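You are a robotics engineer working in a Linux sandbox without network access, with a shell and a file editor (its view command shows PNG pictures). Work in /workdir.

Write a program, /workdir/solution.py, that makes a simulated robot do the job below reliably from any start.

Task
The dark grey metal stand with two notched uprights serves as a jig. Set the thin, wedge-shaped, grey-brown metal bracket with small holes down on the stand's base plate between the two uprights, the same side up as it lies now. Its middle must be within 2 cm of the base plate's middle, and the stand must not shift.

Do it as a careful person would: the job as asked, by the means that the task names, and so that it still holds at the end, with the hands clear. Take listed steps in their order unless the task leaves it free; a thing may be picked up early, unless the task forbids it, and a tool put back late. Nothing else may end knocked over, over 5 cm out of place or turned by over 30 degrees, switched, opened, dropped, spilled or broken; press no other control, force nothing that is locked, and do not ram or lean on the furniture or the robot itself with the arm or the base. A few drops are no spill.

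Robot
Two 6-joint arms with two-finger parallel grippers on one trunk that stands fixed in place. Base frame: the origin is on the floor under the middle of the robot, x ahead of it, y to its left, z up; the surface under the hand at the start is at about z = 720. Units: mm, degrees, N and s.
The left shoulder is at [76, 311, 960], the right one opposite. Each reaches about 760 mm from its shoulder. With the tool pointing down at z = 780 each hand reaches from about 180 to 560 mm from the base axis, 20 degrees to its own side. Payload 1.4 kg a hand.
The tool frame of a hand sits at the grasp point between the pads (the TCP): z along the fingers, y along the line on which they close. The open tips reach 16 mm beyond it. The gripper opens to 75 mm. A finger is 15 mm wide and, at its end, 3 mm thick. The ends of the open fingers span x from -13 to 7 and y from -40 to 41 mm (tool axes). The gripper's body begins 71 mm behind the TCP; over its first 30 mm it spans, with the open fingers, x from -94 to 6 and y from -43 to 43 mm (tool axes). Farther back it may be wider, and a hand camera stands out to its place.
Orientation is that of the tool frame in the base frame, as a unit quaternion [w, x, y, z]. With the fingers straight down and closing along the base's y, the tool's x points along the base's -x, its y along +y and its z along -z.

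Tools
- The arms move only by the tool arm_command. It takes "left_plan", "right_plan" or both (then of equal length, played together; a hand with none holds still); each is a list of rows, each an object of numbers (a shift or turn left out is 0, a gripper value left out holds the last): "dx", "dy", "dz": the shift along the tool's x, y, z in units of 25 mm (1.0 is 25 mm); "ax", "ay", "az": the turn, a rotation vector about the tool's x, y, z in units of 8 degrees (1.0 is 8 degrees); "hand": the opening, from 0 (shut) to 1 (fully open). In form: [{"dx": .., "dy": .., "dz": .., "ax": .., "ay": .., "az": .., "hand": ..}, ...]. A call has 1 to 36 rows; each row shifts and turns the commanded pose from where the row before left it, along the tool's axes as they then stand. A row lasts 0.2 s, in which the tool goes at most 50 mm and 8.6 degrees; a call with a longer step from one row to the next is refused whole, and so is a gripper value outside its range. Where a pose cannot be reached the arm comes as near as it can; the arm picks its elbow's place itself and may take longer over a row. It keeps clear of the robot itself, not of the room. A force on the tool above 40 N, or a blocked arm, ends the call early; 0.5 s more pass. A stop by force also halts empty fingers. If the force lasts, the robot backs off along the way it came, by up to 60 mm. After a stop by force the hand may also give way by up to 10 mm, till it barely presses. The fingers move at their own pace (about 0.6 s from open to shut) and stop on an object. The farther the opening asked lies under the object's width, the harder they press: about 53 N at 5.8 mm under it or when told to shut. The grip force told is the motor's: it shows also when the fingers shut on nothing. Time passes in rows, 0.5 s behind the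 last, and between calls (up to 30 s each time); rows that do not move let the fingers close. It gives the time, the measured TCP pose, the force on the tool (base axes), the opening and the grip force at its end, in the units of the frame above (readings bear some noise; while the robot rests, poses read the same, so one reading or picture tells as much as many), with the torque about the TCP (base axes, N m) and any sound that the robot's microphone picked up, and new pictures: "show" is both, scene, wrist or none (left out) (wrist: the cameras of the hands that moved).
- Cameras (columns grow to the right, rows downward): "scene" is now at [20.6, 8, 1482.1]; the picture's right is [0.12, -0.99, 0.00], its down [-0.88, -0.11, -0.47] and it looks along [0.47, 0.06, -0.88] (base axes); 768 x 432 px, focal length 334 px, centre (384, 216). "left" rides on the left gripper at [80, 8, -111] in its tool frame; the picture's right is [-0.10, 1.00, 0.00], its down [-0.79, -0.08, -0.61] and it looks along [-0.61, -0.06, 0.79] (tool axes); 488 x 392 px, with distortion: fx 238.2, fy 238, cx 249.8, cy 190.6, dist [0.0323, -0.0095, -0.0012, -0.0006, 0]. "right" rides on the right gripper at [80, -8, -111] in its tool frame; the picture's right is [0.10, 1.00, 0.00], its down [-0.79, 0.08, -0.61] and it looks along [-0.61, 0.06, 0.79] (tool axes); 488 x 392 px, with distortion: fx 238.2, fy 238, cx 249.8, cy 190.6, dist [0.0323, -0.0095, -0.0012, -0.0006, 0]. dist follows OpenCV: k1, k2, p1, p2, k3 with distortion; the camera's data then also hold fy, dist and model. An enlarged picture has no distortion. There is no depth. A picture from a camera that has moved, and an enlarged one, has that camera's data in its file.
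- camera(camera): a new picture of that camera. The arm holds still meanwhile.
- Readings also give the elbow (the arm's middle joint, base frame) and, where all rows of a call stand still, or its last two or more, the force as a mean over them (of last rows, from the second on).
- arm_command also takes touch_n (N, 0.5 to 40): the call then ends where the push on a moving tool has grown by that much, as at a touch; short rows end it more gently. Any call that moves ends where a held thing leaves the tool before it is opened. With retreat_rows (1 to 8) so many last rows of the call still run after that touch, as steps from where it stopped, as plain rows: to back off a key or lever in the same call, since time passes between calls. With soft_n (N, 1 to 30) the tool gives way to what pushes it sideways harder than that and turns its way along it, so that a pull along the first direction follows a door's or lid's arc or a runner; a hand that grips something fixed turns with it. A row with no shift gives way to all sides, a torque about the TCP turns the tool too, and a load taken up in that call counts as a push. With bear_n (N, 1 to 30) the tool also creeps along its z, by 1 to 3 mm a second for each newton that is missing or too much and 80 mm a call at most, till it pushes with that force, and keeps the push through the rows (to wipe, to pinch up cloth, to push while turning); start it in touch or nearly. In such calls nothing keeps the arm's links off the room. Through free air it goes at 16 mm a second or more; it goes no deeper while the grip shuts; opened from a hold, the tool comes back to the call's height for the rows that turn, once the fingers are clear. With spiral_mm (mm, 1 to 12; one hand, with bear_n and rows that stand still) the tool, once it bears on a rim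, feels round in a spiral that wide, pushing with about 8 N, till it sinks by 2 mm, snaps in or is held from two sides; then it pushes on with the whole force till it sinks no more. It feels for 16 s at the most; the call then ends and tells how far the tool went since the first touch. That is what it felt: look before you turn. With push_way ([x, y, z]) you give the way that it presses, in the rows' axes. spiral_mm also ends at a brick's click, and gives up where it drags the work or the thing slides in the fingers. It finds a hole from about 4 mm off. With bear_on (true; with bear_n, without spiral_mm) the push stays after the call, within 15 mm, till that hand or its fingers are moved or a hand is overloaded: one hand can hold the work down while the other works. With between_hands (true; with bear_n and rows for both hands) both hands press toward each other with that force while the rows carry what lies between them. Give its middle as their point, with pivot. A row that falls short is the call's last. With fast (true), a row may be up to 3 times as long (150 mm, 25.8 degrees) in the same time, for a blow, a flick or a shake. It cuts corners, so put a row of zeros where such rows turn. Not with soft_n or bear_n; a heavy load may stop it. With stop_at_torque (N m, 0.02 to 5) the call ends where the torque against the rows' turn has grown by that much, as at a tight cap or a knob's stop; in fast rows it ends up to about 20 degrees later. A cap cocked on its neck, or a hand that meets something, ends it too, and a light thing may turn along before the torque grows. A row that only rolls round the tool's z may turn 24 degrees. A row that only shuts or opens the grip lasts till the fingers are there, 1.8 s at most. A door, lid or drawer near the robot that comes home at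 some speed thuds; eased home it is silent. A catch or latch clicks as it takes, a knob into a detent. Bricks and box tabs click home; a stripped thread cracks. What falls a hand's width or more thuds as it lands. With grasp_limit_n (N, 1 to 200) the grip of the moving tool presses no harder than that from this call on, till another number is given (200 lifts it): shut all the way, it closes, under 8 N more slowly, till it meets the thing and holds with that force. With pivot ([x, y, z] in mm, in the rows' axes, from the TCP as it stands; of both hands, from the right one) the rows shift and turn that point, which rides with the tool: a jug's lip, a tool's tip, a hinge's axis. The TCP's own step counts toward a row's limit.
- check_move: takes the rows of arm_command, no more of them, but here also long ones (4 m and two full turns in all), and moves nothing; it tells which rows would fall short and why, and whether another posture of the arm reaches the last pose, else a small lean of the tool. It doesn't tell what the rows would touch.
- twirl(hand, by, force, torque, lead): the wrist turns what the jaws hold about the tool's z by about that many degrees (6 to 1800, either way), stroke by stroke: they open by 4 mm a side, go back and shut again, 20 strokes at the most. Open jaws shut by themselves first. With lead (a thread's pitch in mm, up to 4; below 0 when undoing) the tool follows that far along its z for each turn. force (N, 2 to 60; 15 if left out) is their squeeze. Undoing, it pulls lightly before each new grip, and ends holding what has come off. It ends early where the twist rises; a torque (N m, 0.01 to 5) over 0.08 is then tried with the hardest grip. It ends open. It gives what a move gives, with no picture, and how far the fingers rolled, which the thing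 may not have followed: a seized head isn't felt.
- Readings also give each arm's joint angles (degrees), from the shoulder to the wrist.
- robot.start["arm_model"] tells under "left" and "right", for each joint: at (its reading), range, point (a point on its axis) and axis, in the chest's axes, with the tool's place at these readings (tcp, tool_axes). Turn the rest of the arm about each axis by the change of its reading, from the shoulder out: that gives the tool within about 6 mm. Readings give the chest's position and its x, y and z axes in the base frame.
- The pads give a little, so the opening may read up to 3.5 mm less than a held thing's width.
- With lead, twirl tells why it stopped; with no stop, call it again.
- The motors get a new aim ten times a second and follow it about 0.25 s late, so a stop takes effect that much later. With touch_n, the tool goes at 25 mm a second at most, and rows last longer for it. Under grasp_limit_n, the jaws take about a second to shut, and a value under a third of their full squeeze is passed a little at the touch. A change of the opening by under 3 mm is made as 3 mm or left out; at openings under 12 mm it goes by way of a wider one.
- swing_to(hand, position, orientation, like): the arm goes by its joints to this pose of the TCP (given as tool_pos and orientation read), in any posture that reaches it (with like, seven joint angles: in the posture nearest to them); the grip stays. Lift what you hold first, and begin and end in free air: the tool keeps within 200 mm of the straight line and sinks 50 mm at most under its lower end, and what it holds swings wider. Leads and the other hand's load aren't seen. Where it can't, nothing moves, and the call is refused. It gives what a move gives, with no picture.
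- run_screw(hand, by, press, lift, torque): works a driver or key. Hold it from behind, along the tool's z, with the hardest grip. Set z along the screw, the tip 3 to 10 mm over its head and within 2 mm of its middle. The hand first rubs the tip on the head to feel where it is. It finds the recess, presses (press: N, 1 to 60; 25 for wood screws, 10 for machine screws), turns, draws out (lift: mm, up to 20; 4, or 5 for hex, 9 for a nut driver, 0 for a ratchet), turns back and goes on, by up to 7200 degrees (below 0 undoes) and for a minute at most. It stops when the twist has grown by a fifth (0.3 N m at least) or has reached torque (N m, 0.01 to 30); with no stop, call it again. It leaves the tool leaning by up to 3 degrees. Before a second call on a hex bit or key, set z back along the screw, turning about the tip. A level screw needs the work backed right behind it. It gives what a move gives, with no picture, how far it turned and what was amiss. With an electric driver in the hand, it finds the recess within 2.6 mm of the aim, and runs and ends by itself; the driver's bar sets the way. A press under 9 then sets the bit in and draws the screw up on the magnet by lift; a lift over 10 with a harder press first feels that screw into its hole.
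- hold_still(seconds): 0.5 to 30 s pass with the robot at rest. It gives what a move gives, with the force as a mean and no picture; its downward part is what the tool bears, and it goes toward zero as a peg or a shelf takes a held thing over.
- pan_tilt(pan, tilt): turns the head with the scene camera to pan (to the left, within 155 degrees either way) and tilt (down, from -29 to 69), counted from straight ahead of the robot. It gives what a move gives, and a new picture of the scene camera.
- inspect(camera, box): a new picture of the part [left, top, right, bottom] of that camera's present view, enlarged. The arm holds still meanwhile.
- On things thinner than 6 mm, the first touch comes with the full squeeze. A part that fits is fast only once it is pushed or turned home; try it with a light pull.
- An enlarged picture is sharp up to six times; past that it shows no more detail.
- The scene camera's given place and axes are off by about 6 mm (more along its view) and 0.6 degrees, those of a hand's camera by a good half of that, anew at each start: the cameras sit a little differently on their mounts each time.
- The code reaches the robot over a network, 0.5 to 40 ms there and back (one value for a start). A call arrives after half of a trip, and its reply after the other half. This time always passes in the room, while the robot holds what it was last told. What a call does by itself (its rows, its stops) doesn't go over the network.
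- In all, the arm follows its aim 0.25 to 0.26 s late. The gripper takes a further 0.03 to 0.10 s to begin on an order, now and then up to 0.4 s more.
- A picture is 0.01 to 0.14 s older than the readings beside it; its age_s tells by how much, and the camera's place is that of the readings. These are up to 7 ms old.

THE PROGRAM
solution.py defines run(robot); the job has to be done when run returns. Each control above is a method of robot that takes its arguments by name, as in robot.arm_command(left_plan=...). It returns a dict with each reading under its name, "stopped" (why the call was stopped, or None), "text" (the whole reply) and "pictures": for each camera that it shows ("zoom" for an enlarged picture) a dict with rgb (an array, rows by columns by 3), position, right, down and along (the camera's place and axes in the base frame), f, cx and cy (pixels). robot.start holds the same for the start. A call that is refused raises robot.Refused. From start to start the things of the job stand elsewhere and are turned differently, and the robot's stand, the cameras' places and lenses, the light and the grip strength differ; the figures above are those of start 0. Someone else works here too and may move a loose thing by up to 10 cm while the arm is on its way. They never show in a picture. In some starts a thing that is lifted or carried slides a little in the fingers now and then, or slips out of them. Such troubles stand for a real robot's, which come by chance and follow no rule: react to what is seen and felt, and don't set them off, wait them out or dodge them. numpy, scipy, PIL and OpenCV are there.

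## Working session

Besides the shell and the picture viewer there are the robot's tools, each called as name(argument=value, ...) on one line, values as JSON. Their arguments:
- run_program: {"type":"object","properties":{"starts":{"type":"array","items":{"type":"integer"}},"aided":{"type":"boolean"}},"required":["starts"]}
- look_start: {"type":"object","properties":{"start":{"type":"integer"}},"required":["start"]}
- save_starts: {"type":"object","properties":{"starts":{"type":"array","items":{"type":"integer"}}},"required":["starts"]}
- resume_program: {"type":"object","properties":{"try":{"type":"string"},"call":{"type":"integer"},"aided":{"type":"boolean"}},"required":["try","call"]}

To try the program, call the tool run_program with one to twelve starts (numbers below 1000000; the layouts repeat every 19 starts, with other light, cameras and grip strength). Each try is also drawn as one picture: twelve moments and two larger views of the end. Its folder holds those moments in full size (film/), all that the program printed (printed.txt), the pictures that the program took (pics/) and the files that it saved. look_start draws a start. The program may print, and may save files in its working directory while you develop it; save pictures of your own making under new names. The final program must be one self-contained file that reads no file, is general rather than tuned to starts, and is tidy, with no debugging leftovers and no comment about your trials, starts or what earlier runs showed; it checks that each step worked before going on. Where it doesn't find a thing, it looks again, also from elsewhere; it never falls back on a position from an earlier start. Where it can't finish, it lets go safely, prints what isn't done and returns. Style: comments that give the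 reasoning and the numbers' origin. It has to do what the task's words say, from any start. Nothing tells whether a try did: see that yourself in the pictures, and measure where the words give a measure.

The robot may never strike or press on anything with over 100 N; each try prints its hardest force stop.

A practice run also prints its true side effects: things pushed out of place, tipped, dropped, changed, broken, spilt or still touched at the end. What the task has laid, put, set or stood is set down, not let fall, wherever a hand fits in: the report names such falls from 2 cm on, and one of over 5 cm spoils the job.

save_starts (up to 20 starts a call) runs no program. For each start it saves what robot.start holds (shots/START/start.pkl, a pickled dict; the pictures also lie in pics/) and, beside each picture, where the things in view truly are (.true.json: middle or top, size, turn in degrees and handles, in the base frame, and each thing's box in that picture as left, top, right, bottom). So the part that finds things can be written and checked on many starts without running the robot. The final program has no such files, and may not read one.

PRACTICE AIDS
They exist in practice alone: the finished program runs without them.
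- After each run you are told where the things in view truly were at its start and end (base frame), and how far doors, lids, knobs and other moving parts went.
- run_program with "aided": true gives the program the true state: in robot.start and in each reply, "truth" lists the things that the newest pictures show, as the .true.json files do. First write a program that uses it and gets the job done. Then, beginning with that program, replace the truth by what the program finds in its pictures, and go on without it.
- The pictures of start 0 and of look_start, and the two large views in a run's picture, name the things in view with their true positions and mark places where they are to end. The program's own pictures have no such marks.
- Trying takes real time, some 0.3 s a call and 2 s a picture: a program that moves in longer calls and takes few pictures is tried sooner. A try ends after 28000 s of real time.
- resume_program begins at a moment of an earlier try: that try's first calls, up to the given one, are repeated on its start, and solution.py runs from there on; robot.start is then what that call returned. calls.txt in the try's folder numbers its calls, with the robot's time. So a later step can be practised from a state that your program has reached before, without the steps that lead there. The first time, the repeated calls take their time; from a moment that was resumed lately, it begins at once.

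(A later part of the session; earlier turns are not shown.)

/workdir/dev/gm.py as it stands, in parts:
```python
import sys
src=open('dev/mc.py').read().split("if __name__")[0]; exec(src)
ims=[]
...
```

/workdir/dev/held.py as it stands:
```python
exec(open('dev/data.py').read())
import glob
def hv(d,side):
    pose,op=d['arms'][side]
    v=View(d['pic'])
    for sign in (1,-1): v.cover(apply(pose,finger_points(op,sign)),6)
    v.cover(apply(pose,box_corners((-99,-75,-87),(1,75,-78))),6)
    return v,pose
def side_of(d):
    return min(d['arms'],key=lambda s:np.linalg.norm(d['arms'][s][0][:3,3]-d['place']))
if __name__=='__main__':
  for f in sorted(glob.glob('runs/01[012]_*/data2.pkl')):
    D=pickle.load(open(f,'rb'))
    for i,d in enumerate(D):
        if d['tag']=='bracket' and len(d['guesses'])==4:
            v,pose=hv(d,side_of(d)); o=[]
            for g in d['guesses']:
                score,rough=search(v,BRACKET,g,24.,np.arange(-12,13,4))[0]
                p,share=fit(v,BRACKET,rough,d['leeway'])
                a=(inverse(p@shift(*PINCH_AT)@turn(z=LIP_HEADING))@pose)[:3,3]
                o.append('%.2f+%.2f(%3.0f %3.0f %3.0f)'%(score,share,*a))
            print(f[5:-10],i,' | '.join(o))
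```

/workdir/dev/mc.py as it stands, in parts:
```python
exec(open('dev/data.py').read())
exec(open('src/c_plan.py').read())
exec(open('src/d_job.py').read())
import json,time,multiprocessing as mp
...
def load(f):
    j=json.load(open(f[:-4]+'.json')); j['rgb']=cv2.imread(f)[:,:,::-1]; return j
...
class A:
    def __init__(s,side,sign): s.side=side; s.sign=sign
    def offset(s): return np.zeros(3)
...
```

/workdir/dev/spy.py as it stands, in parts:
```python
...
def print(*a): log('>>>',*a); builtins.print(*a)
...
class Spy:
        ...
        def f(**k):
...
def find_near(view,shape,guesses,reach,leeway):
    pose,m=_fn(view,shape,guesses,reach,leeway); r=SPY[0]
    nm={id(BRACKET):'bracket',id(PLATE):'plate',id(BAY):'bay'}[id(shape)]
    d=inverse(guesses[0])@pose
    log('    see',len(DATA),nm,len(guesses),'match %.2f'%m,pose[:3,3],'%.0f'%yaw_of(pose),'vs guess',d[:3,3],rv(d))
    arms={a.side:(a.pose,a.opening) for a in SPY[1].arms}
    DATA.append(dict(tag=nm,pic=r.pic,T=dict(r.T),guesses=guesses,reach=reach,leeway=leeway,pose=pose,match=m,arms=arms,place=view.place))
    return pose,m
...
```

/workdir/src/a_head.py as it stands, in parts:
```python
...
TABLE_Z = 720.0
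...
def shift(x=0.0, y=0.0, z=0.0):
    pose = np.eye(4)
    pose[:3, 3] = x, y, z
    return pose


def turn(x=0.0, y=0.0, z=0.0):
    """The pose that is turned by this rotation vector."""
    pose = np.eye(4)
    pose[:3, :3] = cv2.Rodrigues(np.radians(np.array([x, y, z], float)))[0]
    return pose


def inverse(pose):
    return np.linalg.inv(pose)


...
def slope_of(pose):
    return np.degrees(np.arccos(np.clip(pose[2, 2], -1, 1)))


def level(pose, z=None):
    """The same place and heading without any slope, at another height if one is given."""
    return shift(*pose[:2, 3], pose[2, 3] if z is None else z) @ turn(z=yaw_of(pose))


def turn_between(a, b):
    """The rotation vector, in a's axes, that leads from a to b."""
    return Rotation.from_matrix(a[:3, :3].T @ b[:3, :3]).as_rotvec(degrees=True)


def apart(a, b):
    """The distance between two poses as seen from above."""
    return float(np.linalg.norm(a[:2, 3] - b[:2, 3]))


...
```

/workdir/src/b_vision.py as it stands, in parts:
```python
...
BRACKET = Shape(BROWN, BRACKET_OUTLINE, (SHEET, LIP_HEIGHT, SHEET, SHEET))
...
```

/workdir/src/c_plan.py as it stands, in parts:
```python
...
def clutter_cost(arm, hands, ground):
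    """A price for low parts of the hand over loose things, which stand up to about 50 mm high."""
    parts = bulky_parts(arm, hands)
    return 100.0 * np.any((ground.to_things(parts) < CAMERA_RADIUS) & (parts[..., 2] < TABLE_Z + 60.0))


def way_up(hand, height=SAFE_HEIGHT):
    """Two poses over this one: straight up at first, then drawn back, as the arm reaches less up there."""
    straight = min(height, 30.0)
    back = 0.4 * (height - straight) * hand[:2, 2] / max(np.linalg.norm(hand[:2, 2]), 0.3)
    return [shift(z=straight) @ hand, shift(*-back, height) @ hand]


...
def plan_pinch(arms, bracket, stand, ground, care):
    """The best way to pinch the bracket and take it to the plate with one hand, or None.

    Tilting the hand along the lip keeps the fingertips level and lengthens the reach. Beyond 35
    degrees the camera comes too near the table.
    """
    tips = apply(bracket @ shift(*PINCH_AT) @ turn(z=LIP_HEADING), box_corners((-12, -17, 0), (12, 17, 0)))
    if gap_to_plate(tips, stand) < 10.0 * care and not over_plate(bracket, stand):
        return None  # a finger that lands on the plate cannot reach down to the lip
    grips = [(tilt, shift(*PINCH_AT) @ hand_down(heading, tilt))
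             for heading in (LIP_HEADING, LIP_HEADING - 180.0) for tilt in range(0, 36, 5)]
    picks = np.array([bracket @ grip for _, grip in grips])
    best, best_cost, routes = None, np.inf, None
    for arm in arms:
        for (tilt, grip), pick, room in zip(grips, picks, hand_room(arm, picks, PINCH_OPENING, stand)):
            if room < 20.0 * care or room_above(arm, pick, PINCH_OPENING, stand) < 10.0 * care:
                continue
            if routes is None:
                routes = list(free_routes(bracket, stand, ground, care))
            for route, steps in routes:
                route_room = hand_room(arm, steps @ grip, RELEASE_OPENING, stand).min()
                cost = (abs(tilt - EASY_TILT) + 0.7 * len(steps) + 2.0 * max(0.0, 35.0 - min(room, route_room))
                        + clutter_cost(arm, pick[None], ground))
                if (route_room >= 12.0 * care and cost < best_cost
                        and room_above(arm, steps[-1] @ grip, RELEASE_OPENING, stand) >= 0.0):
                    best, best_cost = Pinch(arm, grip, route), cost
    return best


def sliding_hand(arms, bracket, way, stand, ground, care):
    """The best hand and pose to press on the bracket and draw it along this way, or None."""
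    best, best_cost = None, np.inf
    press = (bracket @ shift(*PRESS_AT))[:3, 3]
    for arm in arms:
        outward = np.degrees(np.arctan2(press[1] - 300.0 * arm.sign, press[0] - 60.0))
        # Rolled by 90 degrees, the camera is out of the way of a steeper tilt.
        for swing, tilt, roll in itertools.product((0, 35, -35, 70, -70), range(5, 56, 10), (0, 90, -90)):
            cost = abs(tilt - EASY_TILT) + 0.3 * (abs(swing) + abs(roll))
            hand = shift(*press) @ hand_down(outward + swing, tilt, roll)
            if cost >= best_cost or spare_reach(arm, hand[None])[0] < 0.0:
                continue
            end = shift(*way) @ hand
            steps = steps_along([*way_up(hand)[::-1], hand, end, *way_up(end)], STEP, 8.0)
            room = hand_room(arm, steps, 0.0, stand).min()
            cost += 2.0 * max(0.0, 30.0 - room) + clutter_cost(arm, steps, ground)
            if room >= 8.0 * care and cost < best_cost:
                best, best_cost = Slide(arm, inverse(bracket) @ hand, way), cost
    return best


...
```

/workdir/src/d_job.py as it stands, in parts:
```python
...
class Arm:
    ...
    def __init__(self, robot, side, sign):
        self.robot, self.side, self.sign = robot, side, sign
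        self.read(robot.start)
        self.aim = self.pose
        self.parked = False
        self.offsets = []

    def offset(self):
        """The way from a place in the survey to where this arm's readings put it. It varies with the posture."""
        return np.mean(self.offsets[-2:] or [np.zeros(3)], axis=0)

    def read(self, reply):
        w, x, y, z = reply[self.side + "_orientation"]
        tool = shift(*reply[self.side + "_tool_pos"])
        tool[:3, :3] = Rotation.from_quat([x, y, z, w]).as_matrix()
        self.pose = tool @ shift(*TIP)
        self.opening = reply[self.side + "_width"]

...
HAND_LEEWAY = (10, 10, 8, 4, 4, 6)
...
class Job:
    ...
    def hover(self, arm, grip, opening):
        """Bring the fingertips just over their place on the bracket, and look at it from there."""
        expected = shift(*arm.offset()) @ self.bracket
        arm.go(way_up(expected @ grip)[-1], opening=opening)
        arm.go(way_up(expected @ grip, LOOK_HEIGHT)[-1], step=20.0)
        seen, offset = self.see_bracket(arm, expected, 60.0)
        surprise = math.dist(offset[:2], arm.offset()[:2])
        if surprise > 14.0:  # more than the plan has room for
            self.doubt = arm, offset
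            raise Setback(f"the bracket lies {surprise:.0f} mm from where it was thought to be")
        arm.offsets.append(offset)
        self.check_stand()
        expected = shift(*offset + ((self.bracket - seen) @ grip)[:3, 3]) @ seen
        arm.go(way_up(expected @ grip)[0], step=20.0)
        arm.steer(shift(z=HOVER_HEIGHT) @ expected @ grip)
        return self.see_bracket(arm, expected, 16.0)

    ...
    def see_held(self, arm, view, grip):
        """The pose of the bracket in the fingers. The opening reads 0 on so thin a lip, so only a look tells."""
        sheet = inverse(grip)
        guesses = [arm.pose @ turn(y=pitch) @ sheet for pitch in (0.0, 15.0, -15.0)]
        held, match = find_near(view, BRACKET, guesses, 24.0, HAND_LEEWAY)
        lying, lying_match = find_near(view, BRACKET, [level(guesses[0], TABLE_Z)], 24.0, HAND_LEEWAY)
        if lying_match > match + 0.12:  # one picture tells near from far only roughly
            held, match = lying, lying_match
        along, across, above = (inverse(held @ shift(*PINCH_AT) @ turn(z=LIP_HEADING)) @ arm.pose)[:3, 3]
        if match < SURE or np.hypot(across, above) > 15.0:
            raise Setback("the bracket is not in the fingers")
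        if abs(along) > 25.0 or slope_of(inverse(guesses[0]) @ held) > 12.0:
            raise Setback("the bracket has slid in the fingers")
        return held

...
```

View /tmp/m.png

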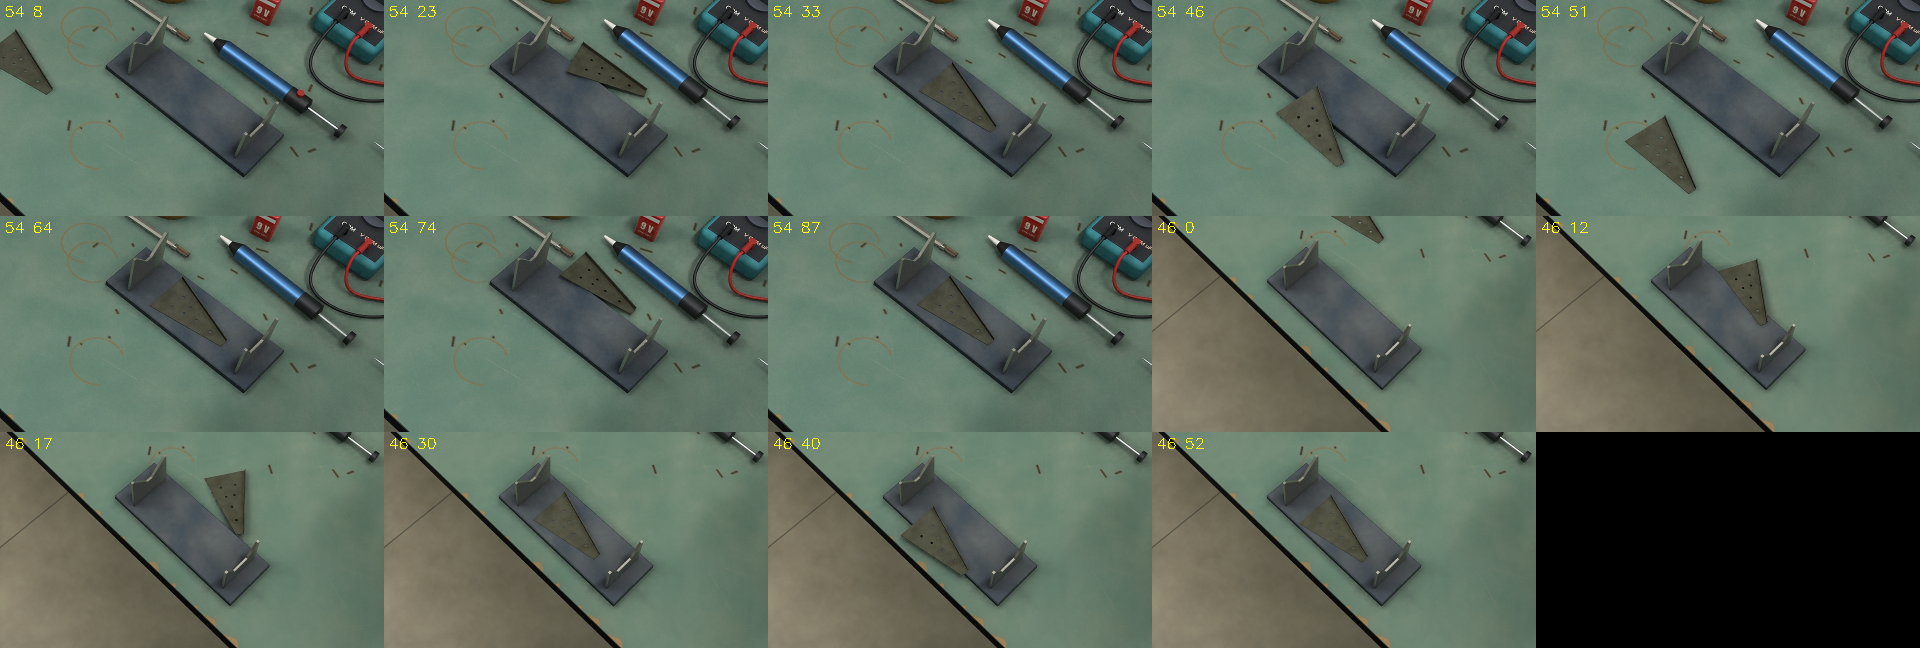

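```bash
cd /workdir && python - <<'E'
def edit(p,pairs):
    s=open(p).read()
    for a,b in pairs:
        assert s.count(a)==1,a
        s=s.replace(a,b)
    open(p,'w').write(s)
edit('src/c_plan.py',[
('''def way_up(hand''','''def repeat_cost(arm, hand):
    """A price for a pose like one that this hand has tried, in vain since the bracket is still there."""
    return sum(max(0.0, 60.0 - apart(hand, tried) - np.linalg.norm(turn_between(hand, tried))) for tried in arm.tried)


def way_up(hand'''),
("                        + clutter_cost(arm, pick[None], ground))","                        + clutter_cost(arm, pick[None], ground) + repeat_cost(arm, pick))"),
("            cost += 2.0 * max(0.0, 30.0 - room) + clutter_cost(arm, steps, ground)\n","            cost += 2.0 * max(0.0, 30.0 - room) + clutter_cost(arm, steps, ground) + repeat_cost(arm, hand)\n"),
])
edit('src/d_job.py',[
("        self.offsets = []\n","        self.offsets = []\n        self.tried = []  # the poses in which the hand has gone for the bracket\n"),
("        expected = shift(*arm.offset()) @ self.bracket\n","        arm.tried.append(self.bracket @ grip)\n        expected = shift(*arm.offset()) @ self.bracket\n"),
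("            self.doubt = arm, offset\n","            self.doubt = arm, offset\n            arm.tried.pop()  # the pose was not at fault\n"),
('''        sheet = inverse(grip)
        guesses = [arm.pose @ turn(y=pitch) @ sheet for pitch in (0.0, 15.0, -15.0)]
        held, match = find_near(view, BRACKET, guesses, 24.0, HAND_LEEWAY)
        lying, lying_match = find_near(view, BRACKET, [level(guesses[0], TABLE_Z)], 24.0, HAND_LEEWAY)
        if lying_match > match + 0.12:  # one picture tells near from far only roughly
            held, match = lying, lying_match
''','''        expected, *tipped = (arm.pose @ turn(y=pitch) @ inverse(grip) for pitch in (0.0, 15.0, -15.0))
        held, match = find_near(view, BRACKET, [expected], 24.0, HAND_LEEWAY)
        # One picture tells slope and distance only roughly, so a mishap has to fit clearly better.
        mishap = find_near(view, BRACKET, [*tipped, level(expected, TABLE_Z)], 24.0, HAND_LEEWAY)
        if mishap[1] > match + 0.12:
            held, match = mishap
'''),
("slope_of(inverse(guesses[0]) @ held)","slope_of(inverse(expected) @ held)"),
])
for f in('dev/mc.py',):
    s=open(f).read().replace("s.side=side; s.sign=sign","s.side=side; s.sign=sign; s.tried=[]"); open(f,'w').write(s)
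E
cat > dev/held2.py <<'E'
exec(open('dev/held.py').read().split("if __name__")[0])
import multiprocessing as mp
cv2.setNumThreads(1)
def one(f):
    D=pickle.load(open(f,'rb')); out=[]
    for i,d in enumerate(D):
        if d['tag']=='bracket' and len(d['guesses'])>=3:
            v,pose=hv(d,side_of(d)); g=d['guesses']
            held,m=find_near(v,BRACKET,g[:1],24.,d['leeway']); mis=find_near(v,BRACKET,[*g[1:3],level(g[0],720.)],24.,d['leeway']); m0=m
            if mis[1]>m+.12: held,m=mis
            a=(inverse(held@shift(*PINCH_AT)@turn(z=LIP_HEADING))@pose)[:3,3]; sl=slope_of(inverse(g[0])@held)
            res='lost' if m<1.1 or np.hypot(*a[1:])>15 else 'slid' if abs(a[0])>25 or sl>12 else 'ok'
            out.append((res,f[5:-10],i,round(m0,2),round(mis[1],2),a.round().tolist(),round(sl)))
    return out
R=sum(mp.Pool(2).map(one,sorted(glob.glob('runs/01[23689]_*/data2.pkl'))),[])
print(len(R))
for r in R:
    if r[0]!='ok': print(r)
ok=[r for r in R if r[0]=='ok']
print('lowest',sorted(float(max(r[3],r[4])) for r in ok)[:6]); print('margin',sorted(round(float(r[4]-r[3]),2) for r in ok)[-8:]); print('slope',sorted(r[6] for r in ok)[-8:]); print('hyp',sorted(round(np.hypot(*r[5][1:])) for r in ok)[-8:])
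E
export OMP_NUM_THREADS=1 OPENBLAS_NUM_THREADS=1; python dev/held2.py | sed 's/np.float64//g'
```

```text
231
('lost', '013_start43', 10, (0.64), (0.97), [20.0, -9.0, -2.0], 19)
('lost', '013_start61', 10, (0.33), (0.42), [-26.0, 1.0, -1.0], 0)
('lost', '016_start46', 17, (1.69), (1.84), [-2.0, -4.0, 20.0], 1)
('lost', '016_start49', 25, (1.57), (1.73), [-6.0, -7.0, 21.0], 4)
('lost', '016_start51', 9, (1.28), (1.7), [-1.0, -2.0, 29.0], 2)
('lost', '016_start54', 9, (1.11), (1.79), [-5.0, 1.0, 27.0], 1)
('lost', '016_start60', 17, (1.19), (1.76), [-8.0, 2.0, 27.0], 1)
('lost', '018_start42', 17, (1.16), (1.72), [1.0, -3.0, 37.0], 1)
('lost', '018_start46', 17, (1.48), (1.85), [-1.0, -3.0, 31.0], 2)
('lost', '018_start61', 23, (1.08), (1.7), [-1.0, -1.0, 35.0], 1)
('lost', '018_start65', 20, (1.2), (1.68), [0.0, -3.0, 33.0], 1)
('slid', '019_start46', 50, (1.49), (1.71), [1.0, -0.0, -13.0], 16)
('slid', '019_start46', 62, (1.49), (1.72), [2.0, -0.0, -12.0], 17)
('slid', '019_start46', 74, (1.56), (1.69), [4.0, -0.0, -8.0], 16)
lowest [1.24, 1.26, 1.27, 1.28, 1.28, 1.31]
margin [0.0, 0.0, 0.01, 0.02, 0.02, 0.03, 0.05, 0.12]
slope [3, 4, 4, 4, 4, 4, 4, 5]
hyp [6, 7, 7, 7, 7, 8, 8, 9]
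```

```bash
cd /workdir && cat dev/build.sh && cat src/a_head.py src/b_vision.py
```

```text
#!/bin/sh
cd /workdir; cat src/a_head.py src/b_vision.py src/c_plan.py src/d_job.py "$@" > solution.py; python -c "import ast;ast.parse(open('solution.py').read())"; wc -l solution.py
"""Set the wedge-shaped bracket down on the middle of the stand's base plate.

The bracket is a 1 mm sheet, too thin to be taken by its edges, but one of its long edges is bent
up into a low lip. The hand pinches that lip. The work goes in rounds:

1. With both arms drawn back, the head camera finds the stand and the bracket. If it cannot, the
   hands' cameras look from other sides.
2. If the bracket lies on the middle of the base plate, the job is done.
3. If no hand can both pinch it and reach the stand, shut fingertips slide it to a better place.
4. Otherwise a hand pinches it, carries it low over the mat, brings it in between the uprights
   from the side and sets it down.

The arms' readings are off by millimetres and degrees, so near the work every aim is taken from the
hand's own camera. Any surprise (a thing has been moved, the grip has missed, the bracket has
slipped) ends the round, and the next one begins with a new look.

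Units are mm and degrees. A pose is a 4 x 4 matrix in the base frame.
"""
import contextlib
import copy
import functools
import itertools
import math
from collections import namedtuple

import cv2
import numpy as np
from scipy.spatial.transform import Rotation

TABLE_Z = 720.0

# Bracket, measured in enlarged pictures. Its frame lies under the middle of its outline, with x
# toward the narrow end and z up. The outline runs anticlockwise; its second edge bears the lip.
BRACKET_OUTLINE = np.array([[45.0, -10.5], [45.0, -1.0], [-45.0, 27.7], [-45.0, -27.7]])
SHEET, LIP_HEIGHT = 1.0, 4.7
LIP_HEADING = 162.3              # from the narrow to the wide end
PINCH_AT = (-5.0, 14.4, SHEET)   # on the lip, abreast of the centre of mass, so that it hangs level
PRESS_AT = (-10.0, -1.0, SHEET)  # on the centre of mass, so that it slides without turning
MIDDLE = (-3.0, 0.0, 0.0)        # between that and the outline's middle, so that either ends in place

# Stand, measured likewise. Its frame lies under the middle of the base plate, with x along it.
PLATE_LENGTH, PLATE_WIDTH, PLATE_TOP = 199.0, 68.5, 8.0
UPRIGHT_X, UPRIGHT_THICKNESS, UPRIGHT_WIDTH = 78.0, 4.0, 60.0
UPRIGHT_HEIGHT = 67.0  # of the taller one, since the two ends are not told apart

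# A hand's pose is that of its tool frame moved to the corner of the fingertips that touches first.
TIP = np.array([5.0, 0.0, 16.0])
FULL_OPENING = 75.0
PINCH_OPENING = 27.0    # the inner finger lands well inside the sheet, which is 36 mm wide there
RELEASE_OPENING = 14.0  # under 12 mm the gripper would go by way of a wider opening anyway

SAFE_HEIGHT = 135.0  # every part of the hand is well above the uprights
LOOK_HEIGHT = 90.0   # still above them, and near enough for the hand's camera to measure
HOVER_HEIGHT = 14.0  # clear of the lip despite the error of that first measurement
CARRY_HEIGHT = 36.0  # clears the plate despite 12 mm of sag; a slip from here is a short fall
GOOD_ENOUGH = 11.0   # the 20 mm allowed, less 7 to the centre of mass and 2 for the error of measuring
ROUNDS = 16          # enough for three slides, the pinch and several mishaps


class Setback(Exception):
    """The round cannot go on; the message says why."""


class Stuck(Exception):
    """Another round would not help; the message says why."""


# ---------------------------------------------------------------------------------------- poses

def shift(x=0.0, y=0.0, z=0.0):
    pose = np.eye(4)
    pose[:3, 3] = x, y, z
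    return pose


def turn(x=0.0, y=0.0, z=0.0):
    """The pose that is turned by this rotation vector."""
    pose = np.eye(4)
    pose[:3, :3] = cv2.Rodrigues(np.radians(np.array([x, y, z], float)))[0]
    return pose


def inverse(pose):
    return np.linalg.inv(pose)


def apply(pose, points):
    """Points given in a frame (or in each of a stack of frames), in the frame above it."""
    return points @ np.swapaxes(pose[..., :3, :3], -1, -2) + pose[..., None, :3, 3]


def yaw_of(pose):
    return np.degrees(np.arctan2(pose[1, 0], pose[0, 0]))


def slope_of(pose):
    return np.degrees(np.arccos(np.clip(pose[2, 2], -1, 1)))


def level(pose, z=None):
    """The same place and heading without any slope, at another height if one is given."""
    return shift(*pose[:2, 3], pose[2, 3] if z is None else z) @ turn(z=yaw_of(pose))


def turn_between(a, b):
    """The rotation vector, in a's axes, that leads from a to b."""
    return Rotation.from_matrix(a[:3, :3].T @ b[:3, :3]).as_rotvec(degrees=True)


def apart(a, b):
    """The distance between two poses as seen from above."""
    return float(np.linalg.norm(a[:2, 3] - b[:2, 3]))


def steps_along(poses, longest, widest):
    """Straight lines through the poses, cut into steps no longer and no wider in angle than given."""
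    steps = [poses[0]]
    for a, b in zip(poses, poses[1:]):
        way, angle = b[:3, 3] - a[:3, 3], turn_between(a, b)
        count = int(max(np.linalg.norm(way) / longest, np.linalg.norm(angle) / widest)) + 1
        steps += [shift(*way * s) @ a @ turn(*angle * s) for s in np.arange(1, count + 1) / count]
    return np.array(steps)


def hand_down(heading, tilt, roll=0.0):
    """Fingers pointing down, then tilted forward toward the heading; the camera rides behind."""
    return turn(z=heading) @ turn(y=180.0 - tilt) @ turn(z=roll)


def box_corners(low, high):
    return np.array(list(itertools.product(*zip(low, high))), float)


def upright_box(end):
    """The lowest and the highest corner of the upright at this end (1 or -1) of the stand."""
    x = end * UPRIGHT_X
    return (np.array([x - UPRIGHT_THICKNESS / 2, -UPRIGHT_WIDTH / 2, 0.0]),
            np.array([x + UPRIGHT_THICKNESS / 2, UPRIGHT_WIDTH / 2, UPRIGHT_HEIGHT]))


PLATE_BOX = (np.array([-PLATE_LENGTH / 2, -PLATE_WIDTH / 2, 0.0]),
             np.array([PLATE_LENGTH / 2, PLATE_WIDTH / 2, PLATE_TOP]))
BRACKET_CORNERS = np.array([[*corner, z] for corner in BRACKET_OUTLINE for z in (0.0, LIP_HEIGHT)])
# The middle and the half width of the square that holds all that the hands can reach on the table.
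WORK_AREA, WORK_REACH = shift(480.0, 0.0, TABLE_Z), 400.0


def finger_points(opening, sign):
    """Points over one finger, in the hand's frame: a pyramid 78 mm long with a blunt end."""
    return np.array([[2.0 - s * (10.0 + 0.76 * back), sign * (opening / 2 + t * (3.0 + 0.36 * back)), -back]
                     for back in np.linspace(0, 78, 7) for s in (0, 0.5, 1) for t in (0, 1)])


def over_plate(pose, stand):
    x, y, _ = (inverse(stand) @ pose)[:3, 3]
    return abs(x) < PLATE_LENGTH / 2 and abs(y) < PLATE_WIDTH / 2


# --------------------------------------------------------------------------------------- seeing

# A colour is (brightness, greenness, blueness) on a logarithmic scale, less that of the green mat
# in the same picture. This takes out each camera's gain and cast. Values as measured in pictures.
MAT, BROWN, STEEL = np.array([[0.0, 0.0, 0.0], [-0.5, -0.07, -0.22], [-0.3, -0.14, 0.07]], np.float32)
SPREAD = np.array([0.35, 0.045, 0.1], np.float32)

Shape = namedtuple("Shape", "colour outline heights")  # heights: of the outline's edges in turn
RECTANGLE = np.array([[0.5, -0.5], [0.5, 0.5], [-0.5, 0.5], [-0.5, -0.5]])
BRACKET = Shape(BROWN, BRACKET_OUTLINE, (SHEET, LIP_HEIGHT, SHEET, SHEET))
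# The uprights mirror their surroundings, so the stand is told by its plate. The head sees all of
# that; a hand's camera looks from so low that it sees only the bay between the uprights.
PLATE = Shape(STEEL, RECTANGLE * [PLATE_LENGTH, PLATE_WIDTH], (PLATE_TOP,) * 4)
BAY = Shape(STEEL, RECTANGLE * [2 * UPRIGHT_X - UPRIGHT_THICKNESS, PLATE_WIDTH], (PLATE_TOP,) * 4)


def likeness(colours, colour):
    """From 1 for this very colour to 0 for quite another. Shade counts for less than glare."""
    off = (colours - colour) / SPREAD
    off[..., 0] *= np.where(off[..., 0] < 0, 0.5, 1.0)
    return np.exp(-0.5 * np.sum(off ** 2, axis=-1))


class View:
    """A picture and its camera. Where the picture shows nothing of use, its colours are NaN."""

    def __init__(self, picture):
        self.place = np.array(picture["position"], float)
        self.axes = np.array([picture["right"], picture["down"], picture["along"]], float)
        self.focal = np.array([picture["f"], picture.get("fy", picture["f"])])
        self.centre = np.array([picture["cx"], picture["cy"]]) - 0.5
        self.distortion = picture.get("dist", np.zeros(5))[:2]  # the other terms come to under a pixel
        smooth = cv2.GaussianBlur(np.asarray(picture["rgb"], np.float32), (0, 0), 1.0)
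        red, green, blue = cv2.split(np.log(smooth + 8.0))  # the offset tames the grain in the dark
        colours = np.dstack([(red + green + blue) / 3, green - (red + blue) / 2, blue - red])
        # The mat is the greenest of the large areas that are neither dark, blue nor yellow.
        plain = colours[(np.abs(colours[..., 2]) < 0.35) & (colours[..., 0] > np.median(colours[..., 0]) - 0.3)]
        self.colours = colours - np.median(plain[plain[:, 1] >= np.percentile(plain[:, 1], 90) - 0.05], axis=0)

    def corrected(self, correction):
        """The same picture, with its camera moved by this pose."""
        view = copy.copy(self)
        view.place, view.axes = apply(correction, self.place[None])[0], self.axes @ correction[:3, :3].T
        return view

    def pixels(self, points):
        local = (points - self.place) @ self.axes.T
        flat = local[..., :2] / np.maximum(local[..., 2:], 1.0)
        square = np.minimum(np.sum(flat ** 2, axis=-1, keepdims=True), 2.5)  # the picture's corners are at 1.8
        return flat * (1 + self.distortion[0] * square + self.distortion[1] * square ** 2) * self.focal + self.centre

    def at(self, pixels):
        """The colours at a table of pixel places."""
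        return cv2.remap(self.colours, np.clip(pixels, -9, 9999).astype(np.float32), None, cv2.INTER_LINEAR,
                         borderValue=(np.nan,) * 3)

    def cover(self, points, margin, colour=np.nan):
        """Blank out, or paint over, what these points span and so many pixels round it."""
        hull = cv2.convexHull(np.clip(self.pixels(points), -9999, 9999).round().astype(np.int32))
        mask = cv2.fillConvexPoly(np.zeros(self.colours.shape[:2], np.uint8), hull, 1)
        self.colours[cv2.dilate(mask, disc(margin)) > 0] = colour

    def box_round(self, points):
        """The part of the picture that holds these points, as inspect takes it."""
        pixels = np.clip(self.pixels(points), 0, self.colours.shape[1::-1])
        return [int(side) for side in (*pixels.min(axis=0), *pixels.max(axis=0))]

    def from_above(self, pose, reach, cell):
        """The colours of this frame's xy plane, in square cells: rows along x, columns along y."""
        line = np.arange(-round(reach / cell), round(reach / cell) + 1) * cell
        grid = np.stack([*np.meshgrid(line, line, indexing="ij"), np.zeros((len(line),) * 2)], axis=-1)
        return self.at(self.pixels(apply(pose, grid)))


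def disc(radius):
    return cv2.getStructuringElement(cv2.MORPH_ELLIPSE, (2 * round(radius) + 1,) * 2)


def filled(outline, size):
    """A square mask of this size, filled within an outline given in cells from its middle."""
    corners = ((outline[:, ::-1] + size // 2) * 16).round().astype(np.int32)
    return cv2.fillConvexPoly(np.zeros((size, size), np.float32), cv2.convexHull(corners), 1.0, shift=4)


def search(view, shape, around, reach, yaws, count=1):
    """Where in this frame's plane the shape's colour fills its outline and is absent just outside.

    Returns the best places as (score, pose); the score is 1 for a perfect match.
    """
    cell, rim = 2.0, 4
    half = int(np.linalg.norm(shape.outline, axis=1).max() / cell) + rim + 2
    like = likeness(view.from_above(around @ shift(z=shape.heights[0]), reach + half * cell, cell), shape.colour)
    like, known = np.nan_to_num(like).astype(np.float32), np.isfinite(like).astype(np.float32)

    def mean(mask, if_hidden):
        total, seen = (cv2.matchTemplate(layer, mask, cv2.TM_CCORR) / mask.sum() for layer in (like, known))
        doubt = np.maximum(0.4 - seen, 0.0)  # a place that is mostly out of sight must not win
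        return (total + doubt * if_hidden) / (seen + doubt)

    scores = []
    for yaw in yaws:
        inside = filled(shape.outline @ turn(z=yaw)[:2, :2].T / cell, 2 * half + 1)
        scores.append(mean(inside, 0.0) - mean(cv2.dilate(inside, disc(rim)) - inside, 1.0))
    best, which = np.max(scores, axis=0), np.argmax(scores, axis=0)
    found = []
    for _ in range(count):
        row, column = np.unravel_index(best.argmax(), best.shape)
        x, y = (np.array([row, column]) - len(best) // 2) * cell
        found.append((float(best[row, column]), around @ shift(x, y) @ turn(z=yaws[which[row, column]])))
        cv2.circle(best, (int(column), int(row)), half, -1.0, -1)
    return found


def silhouette(view, shape, pose):
    """Points every 3 mm along the shape's edges as the camera sees them, and their normals in the picture."""
    eye = apply(inverse(pose), view.place[None])[0]
    points, ways = [], []
    for a, b, height in zip(shape.outline, np.roll(shape.outline, -1, axis=0), shape.heights):
        length = np.linalg.norm(b - a)
        way = (b - a) / length
        faces_eye = np.dot(eye[:2] - a, [way[1], -way[0]]) > 0
        for along in np.arange(2.0, length - 1.0, 3.0):
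            points.append([*(a + way * along), 0.0 if faces_eye else height])
            ways.append([*way, 0.0])
    points = np.array(points)
    ways = view.pixels(apply(pose, points + ways)) - view.pixels(apply(pose, points))
    normals = ways[:, ::-1] * [-1, 1]
    return points, normals / np.maximum(np.linalg.norm(normals, axis=1, keepdims=True), 1e-9)


def find_edges(view, colour, pixels, normals, reach):
    """Along each normal, how far away the colour ends and how clearly; NaN where that is hidden."""
    width = 3
    offsets = np.arange(-reach - width - 0.5, reach + width + 1.0)
    beside = normals[:, ::-1] * [-1, 1]
    lines = np.mean([view.at((pixels + beside * side)[:, None] + offsets[:, None] * normals[:, None])
                     for side in (-1.0, 0.0, 1.0)], axis=0)
    means = np.lib.stride_tricks.sliding_window_view(lines, width, axis=1).mean(axis=-1)
    like = np.sqrt(likeness(means, colour))
    shaded = np.clip((-0.6 - means[..., 0]) / 0.3, 0.0, 1.0)  # side faces and the lip are nearly black
    contrast = np.linalg.norm((means[:, width:] - means[:, :-width]) / SPREAD, axis=-1)
    strength = contrast * np.maximum(like, shaded)[:, :-width] * (1.0 - 0.8 * like[:, width:])
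    hidden = np.isnan(strength[:, reach + 1])
    strength = np.nan_to_num(strength)
    rows, peak = np.arange(len(pixels)), strength[:, 1:-1].argmax(axis=1) + 1
    before, top, after = (strength[rows, peak + step] for step in (-1, 0, 1))
    fraction = np.clip(0.5 * (after - before) / np.maximum(2 * top - before - after, 1e-6), -1.0, 1.0)
    return peak - reach - 1 + fraction, np.where(hidden, np.nan, top)


def fit(view, shape, guess, leeway):
    """The pose at which the shape's edges lie on those in the picture, and the share of them that do.

    leeway says how far off the guess may well be: along its x, y and z, and about them.
    """
    def posed(change):
        return guess @ shift(*change[:3]) @ turn(*change[3:])

    change, leeway = np.zeros(6), np.array(leeway, float)
    scale = view.focal[0] / np.linalg.norm(guess[:3, 3] - view.place)  # pixels to the mm
    for reach in (round(7 * scale) + 2, round(4 * scale) + 2, round(2 * scale) + 2, 3):
        points, normals = silhouette(view, shape, posed(change))
        pixels = view.pixels(apply(posed(change), points))
        offsets, strength = find_edges(view, shape.colour, pixels, normals, reach)
        targets = pixels + offsets[:, None] * normals
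        clear = np.clip(np.nan_to_num(strength) - 0.5, 0.0, 1.0)

        def misses(change):
            return np.sum((view.pixels(apply(posed(change), points)) - targets) * normals, axis=1)

        for tolerance in (reach, reach / 2, reach / 3):
            miss = misses(change)
            slopes = np.array([misses(change + step) - miss for step in np.eye(6) * 0.01]) / 0.01
            # Neighbouring points err alike, so each counts as if it were good to 2 pixels only.
            weighted = slopes * clear / (1 + (miss / tolerance) ** 2) ** 2 / 2.0 ** 2
            change = change - np.linalg.solve(weighted @ slopes.T + np.diag(leeway ** -2.0),
                                              weighted @ miss + change / leeway ** 2)
    matched = np.sum((clear > 0.3) & (np.abs(misses(change)) < 1.0 + 0.7 * scale))
    return posed(change), matched / max(np.isfinite(strength).sum(), 0.4 * len(points))


def find_near(view, shape, guesses, reach, leeway):
    """The best pose of the shape near any of the guesses, and how good it is, from 0 to 2."""
    found = []
    for guess in guesses:
        score, rough = search(view, shape, guess, reach, np.arange(-12, 13, 4))[0]
        pose, share = fit(view, shape, rough, leeway)
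        found.append((pose, score + share))
    return max(found, key=lambda pair: pair[1])


class Ground:
    """A map of the mat: how far each place is from its rim and from the loose things on it."""

    CELL = 2.0

    def __init__(self, view, stand, bracket):
        _, parts, sizes, _ = cv2.connectedComponentsWithStats(self.green(view))
        largest = parts == 1 + sizes[1:, cv2.CC_STAT_AREA].argmax()
        mat = cv2.fillConvexPoly(np.zeros(parts.shape, np.uint8), cv2.convexHull(np.argwhere(largest)[:, ::-1]), 1)
        view.cover(apply(bracket, BRACKET_CORNERS), 6, MAT)
        faintly_green = self.green(view, 0.05)
        for box in (PLATE_BOX, upright_box(1), upright_box(-1)):
            view.cover(apply(stand, box_corners(*box)), 6, MAT)
        self.under_stand = cv2.erode(np.uint8(self.green(view) > faintly_green), disc(1))
        # The rim itself is worn and stained, and a spot of under 100 square mm is no thing either.
        _, parts, sizes, _ = cv2.connectedComponentsWithStats(np.uint8(cv2.erode(mat, disc(6)) > self.green(view)))
        free = (parts == 0) | (sizes[parts, cv2.CC_STAT_AREA] * self.CELL ** 2 < 100.0)
        self.rim, self.things = (cv2.distanceTransform(np.uint8(mask), cv2.DIST_L2, 5) * self.CELL
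                                 for mask in (mat, free))

    def green(self, view, least=0.2):
        """Where the mat shows. The median takes out specks and stains under 5 mm wide."""
        return cv2.medianBlur(np.uint8(likeness(view.from_above(WORK_AREA, WORK_REACH, self.CELL), MAT) > least), 5)

    def bared(self, view):
        """The area in which a new view shows plain mat where the stand was. An arm in the way adds none."""
        return np.sum(self.under_stand & self.green(view, 0.5)) * self.CELL ** 2

    def cells(self, points):
        cells = np.round((points[..., :2] - WORK_AREA[:2, 3]) / self.CELL).astype(int) + len(self.rim) // 2
        return tuple(np.moveaxis(np.clip(cells, 0, len(self.rim) - 1), -1, 0))

    def to_rim(self, points):
        return self.rim[self.cells(points)]

    def to_things(self, points):
        return self.things[self.cells(points)]
```

```bash
cd /workdir && cat src/c_plan.py
```

```text
# ------------------------------------------------------------------------------------- planning

# grip is the hand's pose in the bracket's frame. care, from 1 down, scales the margins of a plan.
Pinch = namedtuple("Pinch", "arm grip route")
Slide = namedtuple("Slide", "arm grip way")

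BRACKET_POINTS = np.array([[*(a + (b - a) * s), 0.0] for s in np.arange(12) / 12
                           for a, b in zip(BRACKET_OUTLINE, np.roll(BRACKET_OUTLINE, -1, axis=0))])
BODY_POINTS = np.array([[x, y, -71.0] for x in np.linspace(-94, 6, 6) for y in np.linspace(-43, 43, 5)]) - TIP
CAMERA_RADIUS = 22.0  # its housing is a cube of 27 mm, with its middle 13 mm behind the lens
EASY_TILT = 18.0      # the middle of what the wrist and the hand's camera allow
STEP = 15.0           # ways are checked at least this often


def camera_middle(arm):
    return np.array([[88.0, 9.0 * arm.sign, -121.0]]) - TIP


def spare_reach(arm, hands):
    """How far each of these hand poses is from the arm's limits, in mm; below 0 it is beyond them.

    The lengths are those of robot.start["arm_model"]. All joints up to the wrist lie in one upright
    plane through the shoulder, so their angles follow from the place of the wrist.
    """
    upper_arm, forearm, forearm_bend, wrist_link = 264.0, 252.3, 13.8, 74.0
    hands = shift(*arm.offset()) @ hands
    x, y, z = hands[:, :3, 0], hands[:, :3, 1], hands[:, :3, 2]
    wrist = hands[:, :3, 3] - (44.0 + TIP[0]) * x - (166.3 + TIP[2]) * z - [60.0, 300.0 * arm.sign, 960.0]
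    radius = np.hypot(wrist[:, 0], wrist[:, 1])
    out = wrist * [1, 1, 0] / radius[:, None]
    across = np.cross([0, 0, 1], out)
    link = np.arctan2(z[:, 2], np.sum(z * out, axis=1))
    ahead, up = radius - 20.0 - wrist_link * np.cos(link), wrist[:, 2] - wrist_link * np.sin(link)
    span = np.hypot(ahead, up)
    bend = np.arccos(np.clip((forearm ** 2 + span ** 2 - upper_arm ** 2) / (2 * forearm * span), -1, 1))
    pitch = np.degrees(np.arctan2(up, ahead) - bend - link) - forearm_bend
    roll = np.degrees(np.arctan2(np.sum(x * across, axis=1), np.sum(y * across, axis=1)))
    camera = apply(hands, camera_middle(arm))[:, 0]
    off_platform = np.maximum(camera[:, 0] - 170.0, camera[:, 2] - 880.0)  # as check_move tells
    per_degree = 4.0  # the hand is about 240 mm long
    return np.min([upper_arm + forearm - span, span - 150.0, per_degree * (88.0 - np.abs(pitch)),
                   per_degree * (118.0 - np.abs(roll)), off_platform], axis=0)


def gap_to_uprights(points, stand):
    """For each set of points, the least distance to the uprights."""
    local = apply(inverse(stand), points)
    return np.min([np.linalg.norm(local - np.clip(local, *upright_box(end)), axis=-1).min(axis=-1)
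                   for end in (1, -1)], axis=0)


def gap_to_plate(points, stand):
    """For each set of points, the least distance to the plate as seen from above; over it, below 0."""
    return np.max(np.abs(apply(inverse(stand), points)[..., :2]) - PLATE_BOX[1][:2], axis=-1).min(axis=-1)


def keeps_away(gaps, margin):
    """Whether a way keeps this margin or, if it starts nearer than that, draws steadily away."""
    return bool(np.all(gaps >= np.minimum(margin, gaps[0] - 2.0 + 0.1 * STEP * np.arange(len(gaps)))))


def bulky_parts(arm, hands):
    """For each hand pose, points on the underside of the gripper's body and of the camera."""
    return np.concatenate([apply(hands, BODY_POINTS), apply(hands, camera_middle(arm)) - [0, 0, CAMERA_RADIUS]], 1)


def hand_room(arm, hands, opening, stand):
    """For each hand pose, the least of its spare reach and its gaps to the stand and the table."""
    points = np.vstack([finger_points(opening, 1), finger_points(opening, -1), BODY_POINTS])
    return np.min([spare_reach(arm, hands),
                   gap_to_uprights(apply(hands, points), stand),
                   gap_to_uprights(apply(hands, camera_middle(arm)), stand) - CAMERA_RADIUS,
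                   bulky_parts(arm, hands)[..., 2].min(axis=-1) - TABLE_Z - PLATE_TOP], axis=0)


def clutter_cost(arm, hands, ground):
    """A price for low parts of the hand over loose things, which stand up to about 50 mm high."""
    parts = bulky_parts(arm, hands)
    return 100.0 * np.any((ground.to_things(parts) < CAMERA_RADIUS) & (parts[..., 2] < TABLE_Z + 60.0))


def repeat_cost(arm, hand):
    """A price for a pose like one that this hand has tried, in vain since the bracket is still there."""
    return sum(max(0.0, 60.0 - apart(hand, tried) - np.linalg.norm(turn_between(hand, tried))) for tried in arm.tried)


def way_up(hand, height=SAFE_HEIGHT):
    """Two poses over this one: straight up at first, then drawn back, as the arm reaches less up there."""
    straight = min(height, 30.0)
    back = 0.4 * (height - straight) * hand[:2, 2] / max(np.linalg.norm(hand[:2, 2]), 0.3)
    return [shift(z=straight) @ hand, shift(*-back, height) @ hand]


def room_above(arm, hand, opening, stand):
    """The least room on the way up from this hand pose."""
    return hand_room(arm, steps_along([hand, *way_up(hand)], STEP, 8.0), opening, stand).min()


def routes_to_plate(bracket, stand):
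    """Ways for the lifted bracket to a pose lengthwise over the plate's middle.

    It is carried lower than the uprights, so it comes in from one side. 90 mm beside the plate's
    middle line it passes the uprights with some 30 mm to spare.
    """
    start = level(bracket, TABLE_Z + CARRY_HEIGHT)
    x, y, _ = (inverse(stand) @ start)[:3, 3]
    for end in (0.0, 180.0):
        def at(along, aside):
            return stand @ shift(along, aside, CARRY_HEIGHT) @ turn(z=end)
        if abs(x) < 40.0:
            yield [start, at(0, 0)]
        for aside in (90.0, -90.0):
            corner = [] if y / aside > 1 else [shift(*at(x, aside)[:3, 3]) @ turn(z=yaw_of(start))]
            yield [start, *corner, at(0, aside), at(0, 0)]


def free_routes(bracket, stand, ground, care):
    """The routes, each with its steps, that meet nothing and on which a slip would land on the mat."""
    for route in routes_to_plate(bracket, stand):
        steps = steps_along([*route, shift(z=PLATE_TOP - CARRY_HEIGHT) @ route[-1]], STEP, 8.0)
        outlines = apply(steps, BRACKET_POINTS)
        if (all(ground.to_rim(corner[:3, 3]) >= 25.0 * care for corner in route[1:-1])
                and keeps_away(gap_to_uprights(outlines, stand), 15.0 * care)
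                and keeps_away(ground.to_things(outlines).min(axis=1), 12.0 * care)):
            yield route, steps


def plan_pinch(arms, bracket, stand, ground, care):
    """The best way to pinch the bracket and take it to the plate with one hand, or None.

    Tilting the hand along the lip keeps the fingertips level and lengthens the reach. Beyond 35
    degrees the camera comes too near the table.
    """
    tips = apply(bracket @ shift(*PINCH_AT) @ turn(z=LIP_HEADING), box_corners((-12, -17, 0), (12, 17, 0)))
    if gap_to_plate(tips, stand) < 10.0 * care and not over_plate(bracket, stand):
        return None  # a finger that lands on the plate cannot reach down to the lip
    grips = [(tilt, shift(*PINCH_AT) @ hand_down(heading, tilt))
             for heading in (LIP_HEADING, LIP_HEADING - 180.0) for tilt in range(0, 36, 5)]
    picks = np.array([bracket @ grip for _, grip in grips])
    best, best_cost, routes = None, np.inf, None
    for arm in arms:
        for (tilt, grip), pick, room in zip(grips, picks, hand_room(arm, picks, PINCH_OPENING, stand)):
            if room < 20.0 * care or room_above(arm, pick, PINCH_OPENING, stand) < 10.0 * care:
                continue
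            if routes is None:
                routes = list(free_routes(bracket, stand, ground, care))
            for route, steps in routes:
                route_room = hand_room(arm, steps @ grip, RELEASE_OPENING, stand).min()
                cost = (abs(tilt - EASY_TILT) + 0.7 * len(steps) + 2.0 * max(0.0, 35.0 - min(room, route_room))
                        + clutter_cost(arm, pick[None], ground) + repeat_cost(arm, pick))
                if (route_room >= 12.0 * care and cost < best_cost
                        and room_above(arm, steps[-1] @ grip, RELEASE_OPENING, stand) >= 0.0):
                    best, best_cost = Pinch(arm, grip, route), cost
    return best


def sliding_hand(arms, bracket, way, stand, ground, care):
    """The best hand and pose to press on the bracket and draw it along this way, or None."""
    best, best_cost = None, np.inf
    press = (bracket @ shift(*PRESS_AT))[:3, 3]
    for arm in arms:
        outward = np.degrees(np.arctan2(press[1] - 300.0 * arm.sign, press[0] - 60.0))
        # Rolled by 90 degrees, the camera is out of the way of a steeper tilt.
        for swing, tilt, roll in itertools.product((0, 35, -35, 70, -70), range(5, 56, 10), (0, 90, -90)):
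            cost = abs(tilt - EASY_TILT) + 0.3 * (abs(swing) + abs(roll))
            hand = shift(*press) @ hand_down(outward + swing, tilt, roll)
            if cost >= best_cost or spare_reach(arm, hand[None])[0] < 0.0:
                continue
            end = shift(*way) @ hand
            steps = steps_along([*way_up(hand)[::-1], hand, end, *way_up(end)], STEP, 8.0)
            room = hand_room(arm, steps, 0.0, stand).min()
            cost += 2.0 * max(0.0, 30.0 - room) + clutter_cost(arm, steps, ground) + repeat_cost(arm, hand)
            if room >= 8.0 * care and cost < best_cost:
                best, best_cost = Slide(arm, inverse(bracket) @ hand, way), cost
    return best


def plan_slide(arms, bracket, stand, ground, care):
    """The shortest slide over free mat to a place where the bracket is easily pinched, or None.

    Where the way leads round a corner, this is its first leg. A slide strays by up to 15 mm, so
    what comes after it is planned with wider margins.
    """
    def is_free(start, end, margin):
        count = int(math.dist(start, end) / STEP) + 2
        outlines = apply(bracket, BRACKET_POINTS) + np.linspace([*start, 0.0], [*end, 0.0], count)[:, None]
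        return all(keeps_away(gaps, margin) and gaps[-1] >= margin
                   for gaps in (gap_to_plate(outlines, stand), ground.to_things(outlines).min(axis=1)))

    @functools.lru_cache(maxsize=None)
    def is_goal(place):
        return plan_pinch(arms, shift(*place) @ bracket, stand, ground, 1.5 * care) is not None

    @functools.lru_cache(maxsize=None)
    def leg(start, end, margin):
        return is_free(start, end, margin) and sliding_hand(arms, shift(*start) @ bracket, np.subtract(end, start),
                                                            stand, ground, care)

    def length(corner, goal):
        return math.hypot(*corner) + (0.0 if corner == goal else 150.0 + math.dist(corner, goal))

    # With its middle 35 mm inside the rim, a bracket that has strayed still lies safely on the table.
    places = [place for place in itertools.product(range(-340, 341, 20), repeat=2)
              if math.hypot(*place) > 30.0 and ground.to_rim(bracket[:2, 3] + place) >= 35.0 + 15.0 * care
              and is_free(place, place, 25.0 * care)]
    for corner, goal in sorted(itertools.product(places, repeat=2), key=lambda legs: length(*legs)):
        first = is_goal(goal) and leg((0, 0), corner, 20.0 * care)
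        if first and (corner == goal or leg(corner, goal, 30.0 * care)):
            return first
    return None


def make_plan(arms, bracket, stand, ground):
    """The next step: a pinch if one can be had, else a slide, with margins as wide as can be."""
    cares, on_plate = (1.0, 0.5, 0.2), over_plate(bracket, stand)
    for care in cares:
        plan = plan_pinch(arms, bracket, stand, ground, care)
        if plan is None and not on_plate:
            plan = plan_slide(arms, bracket, stand, ground, care)
        if plan:
            return plan
    # With its lip close to an upright, the bracket can only be drawn along the plate.
    return sliding_hand(arms, bracket, (stand - bracket)[:2, 3], stand, ground, cares[-1]) if on_plate else None
```

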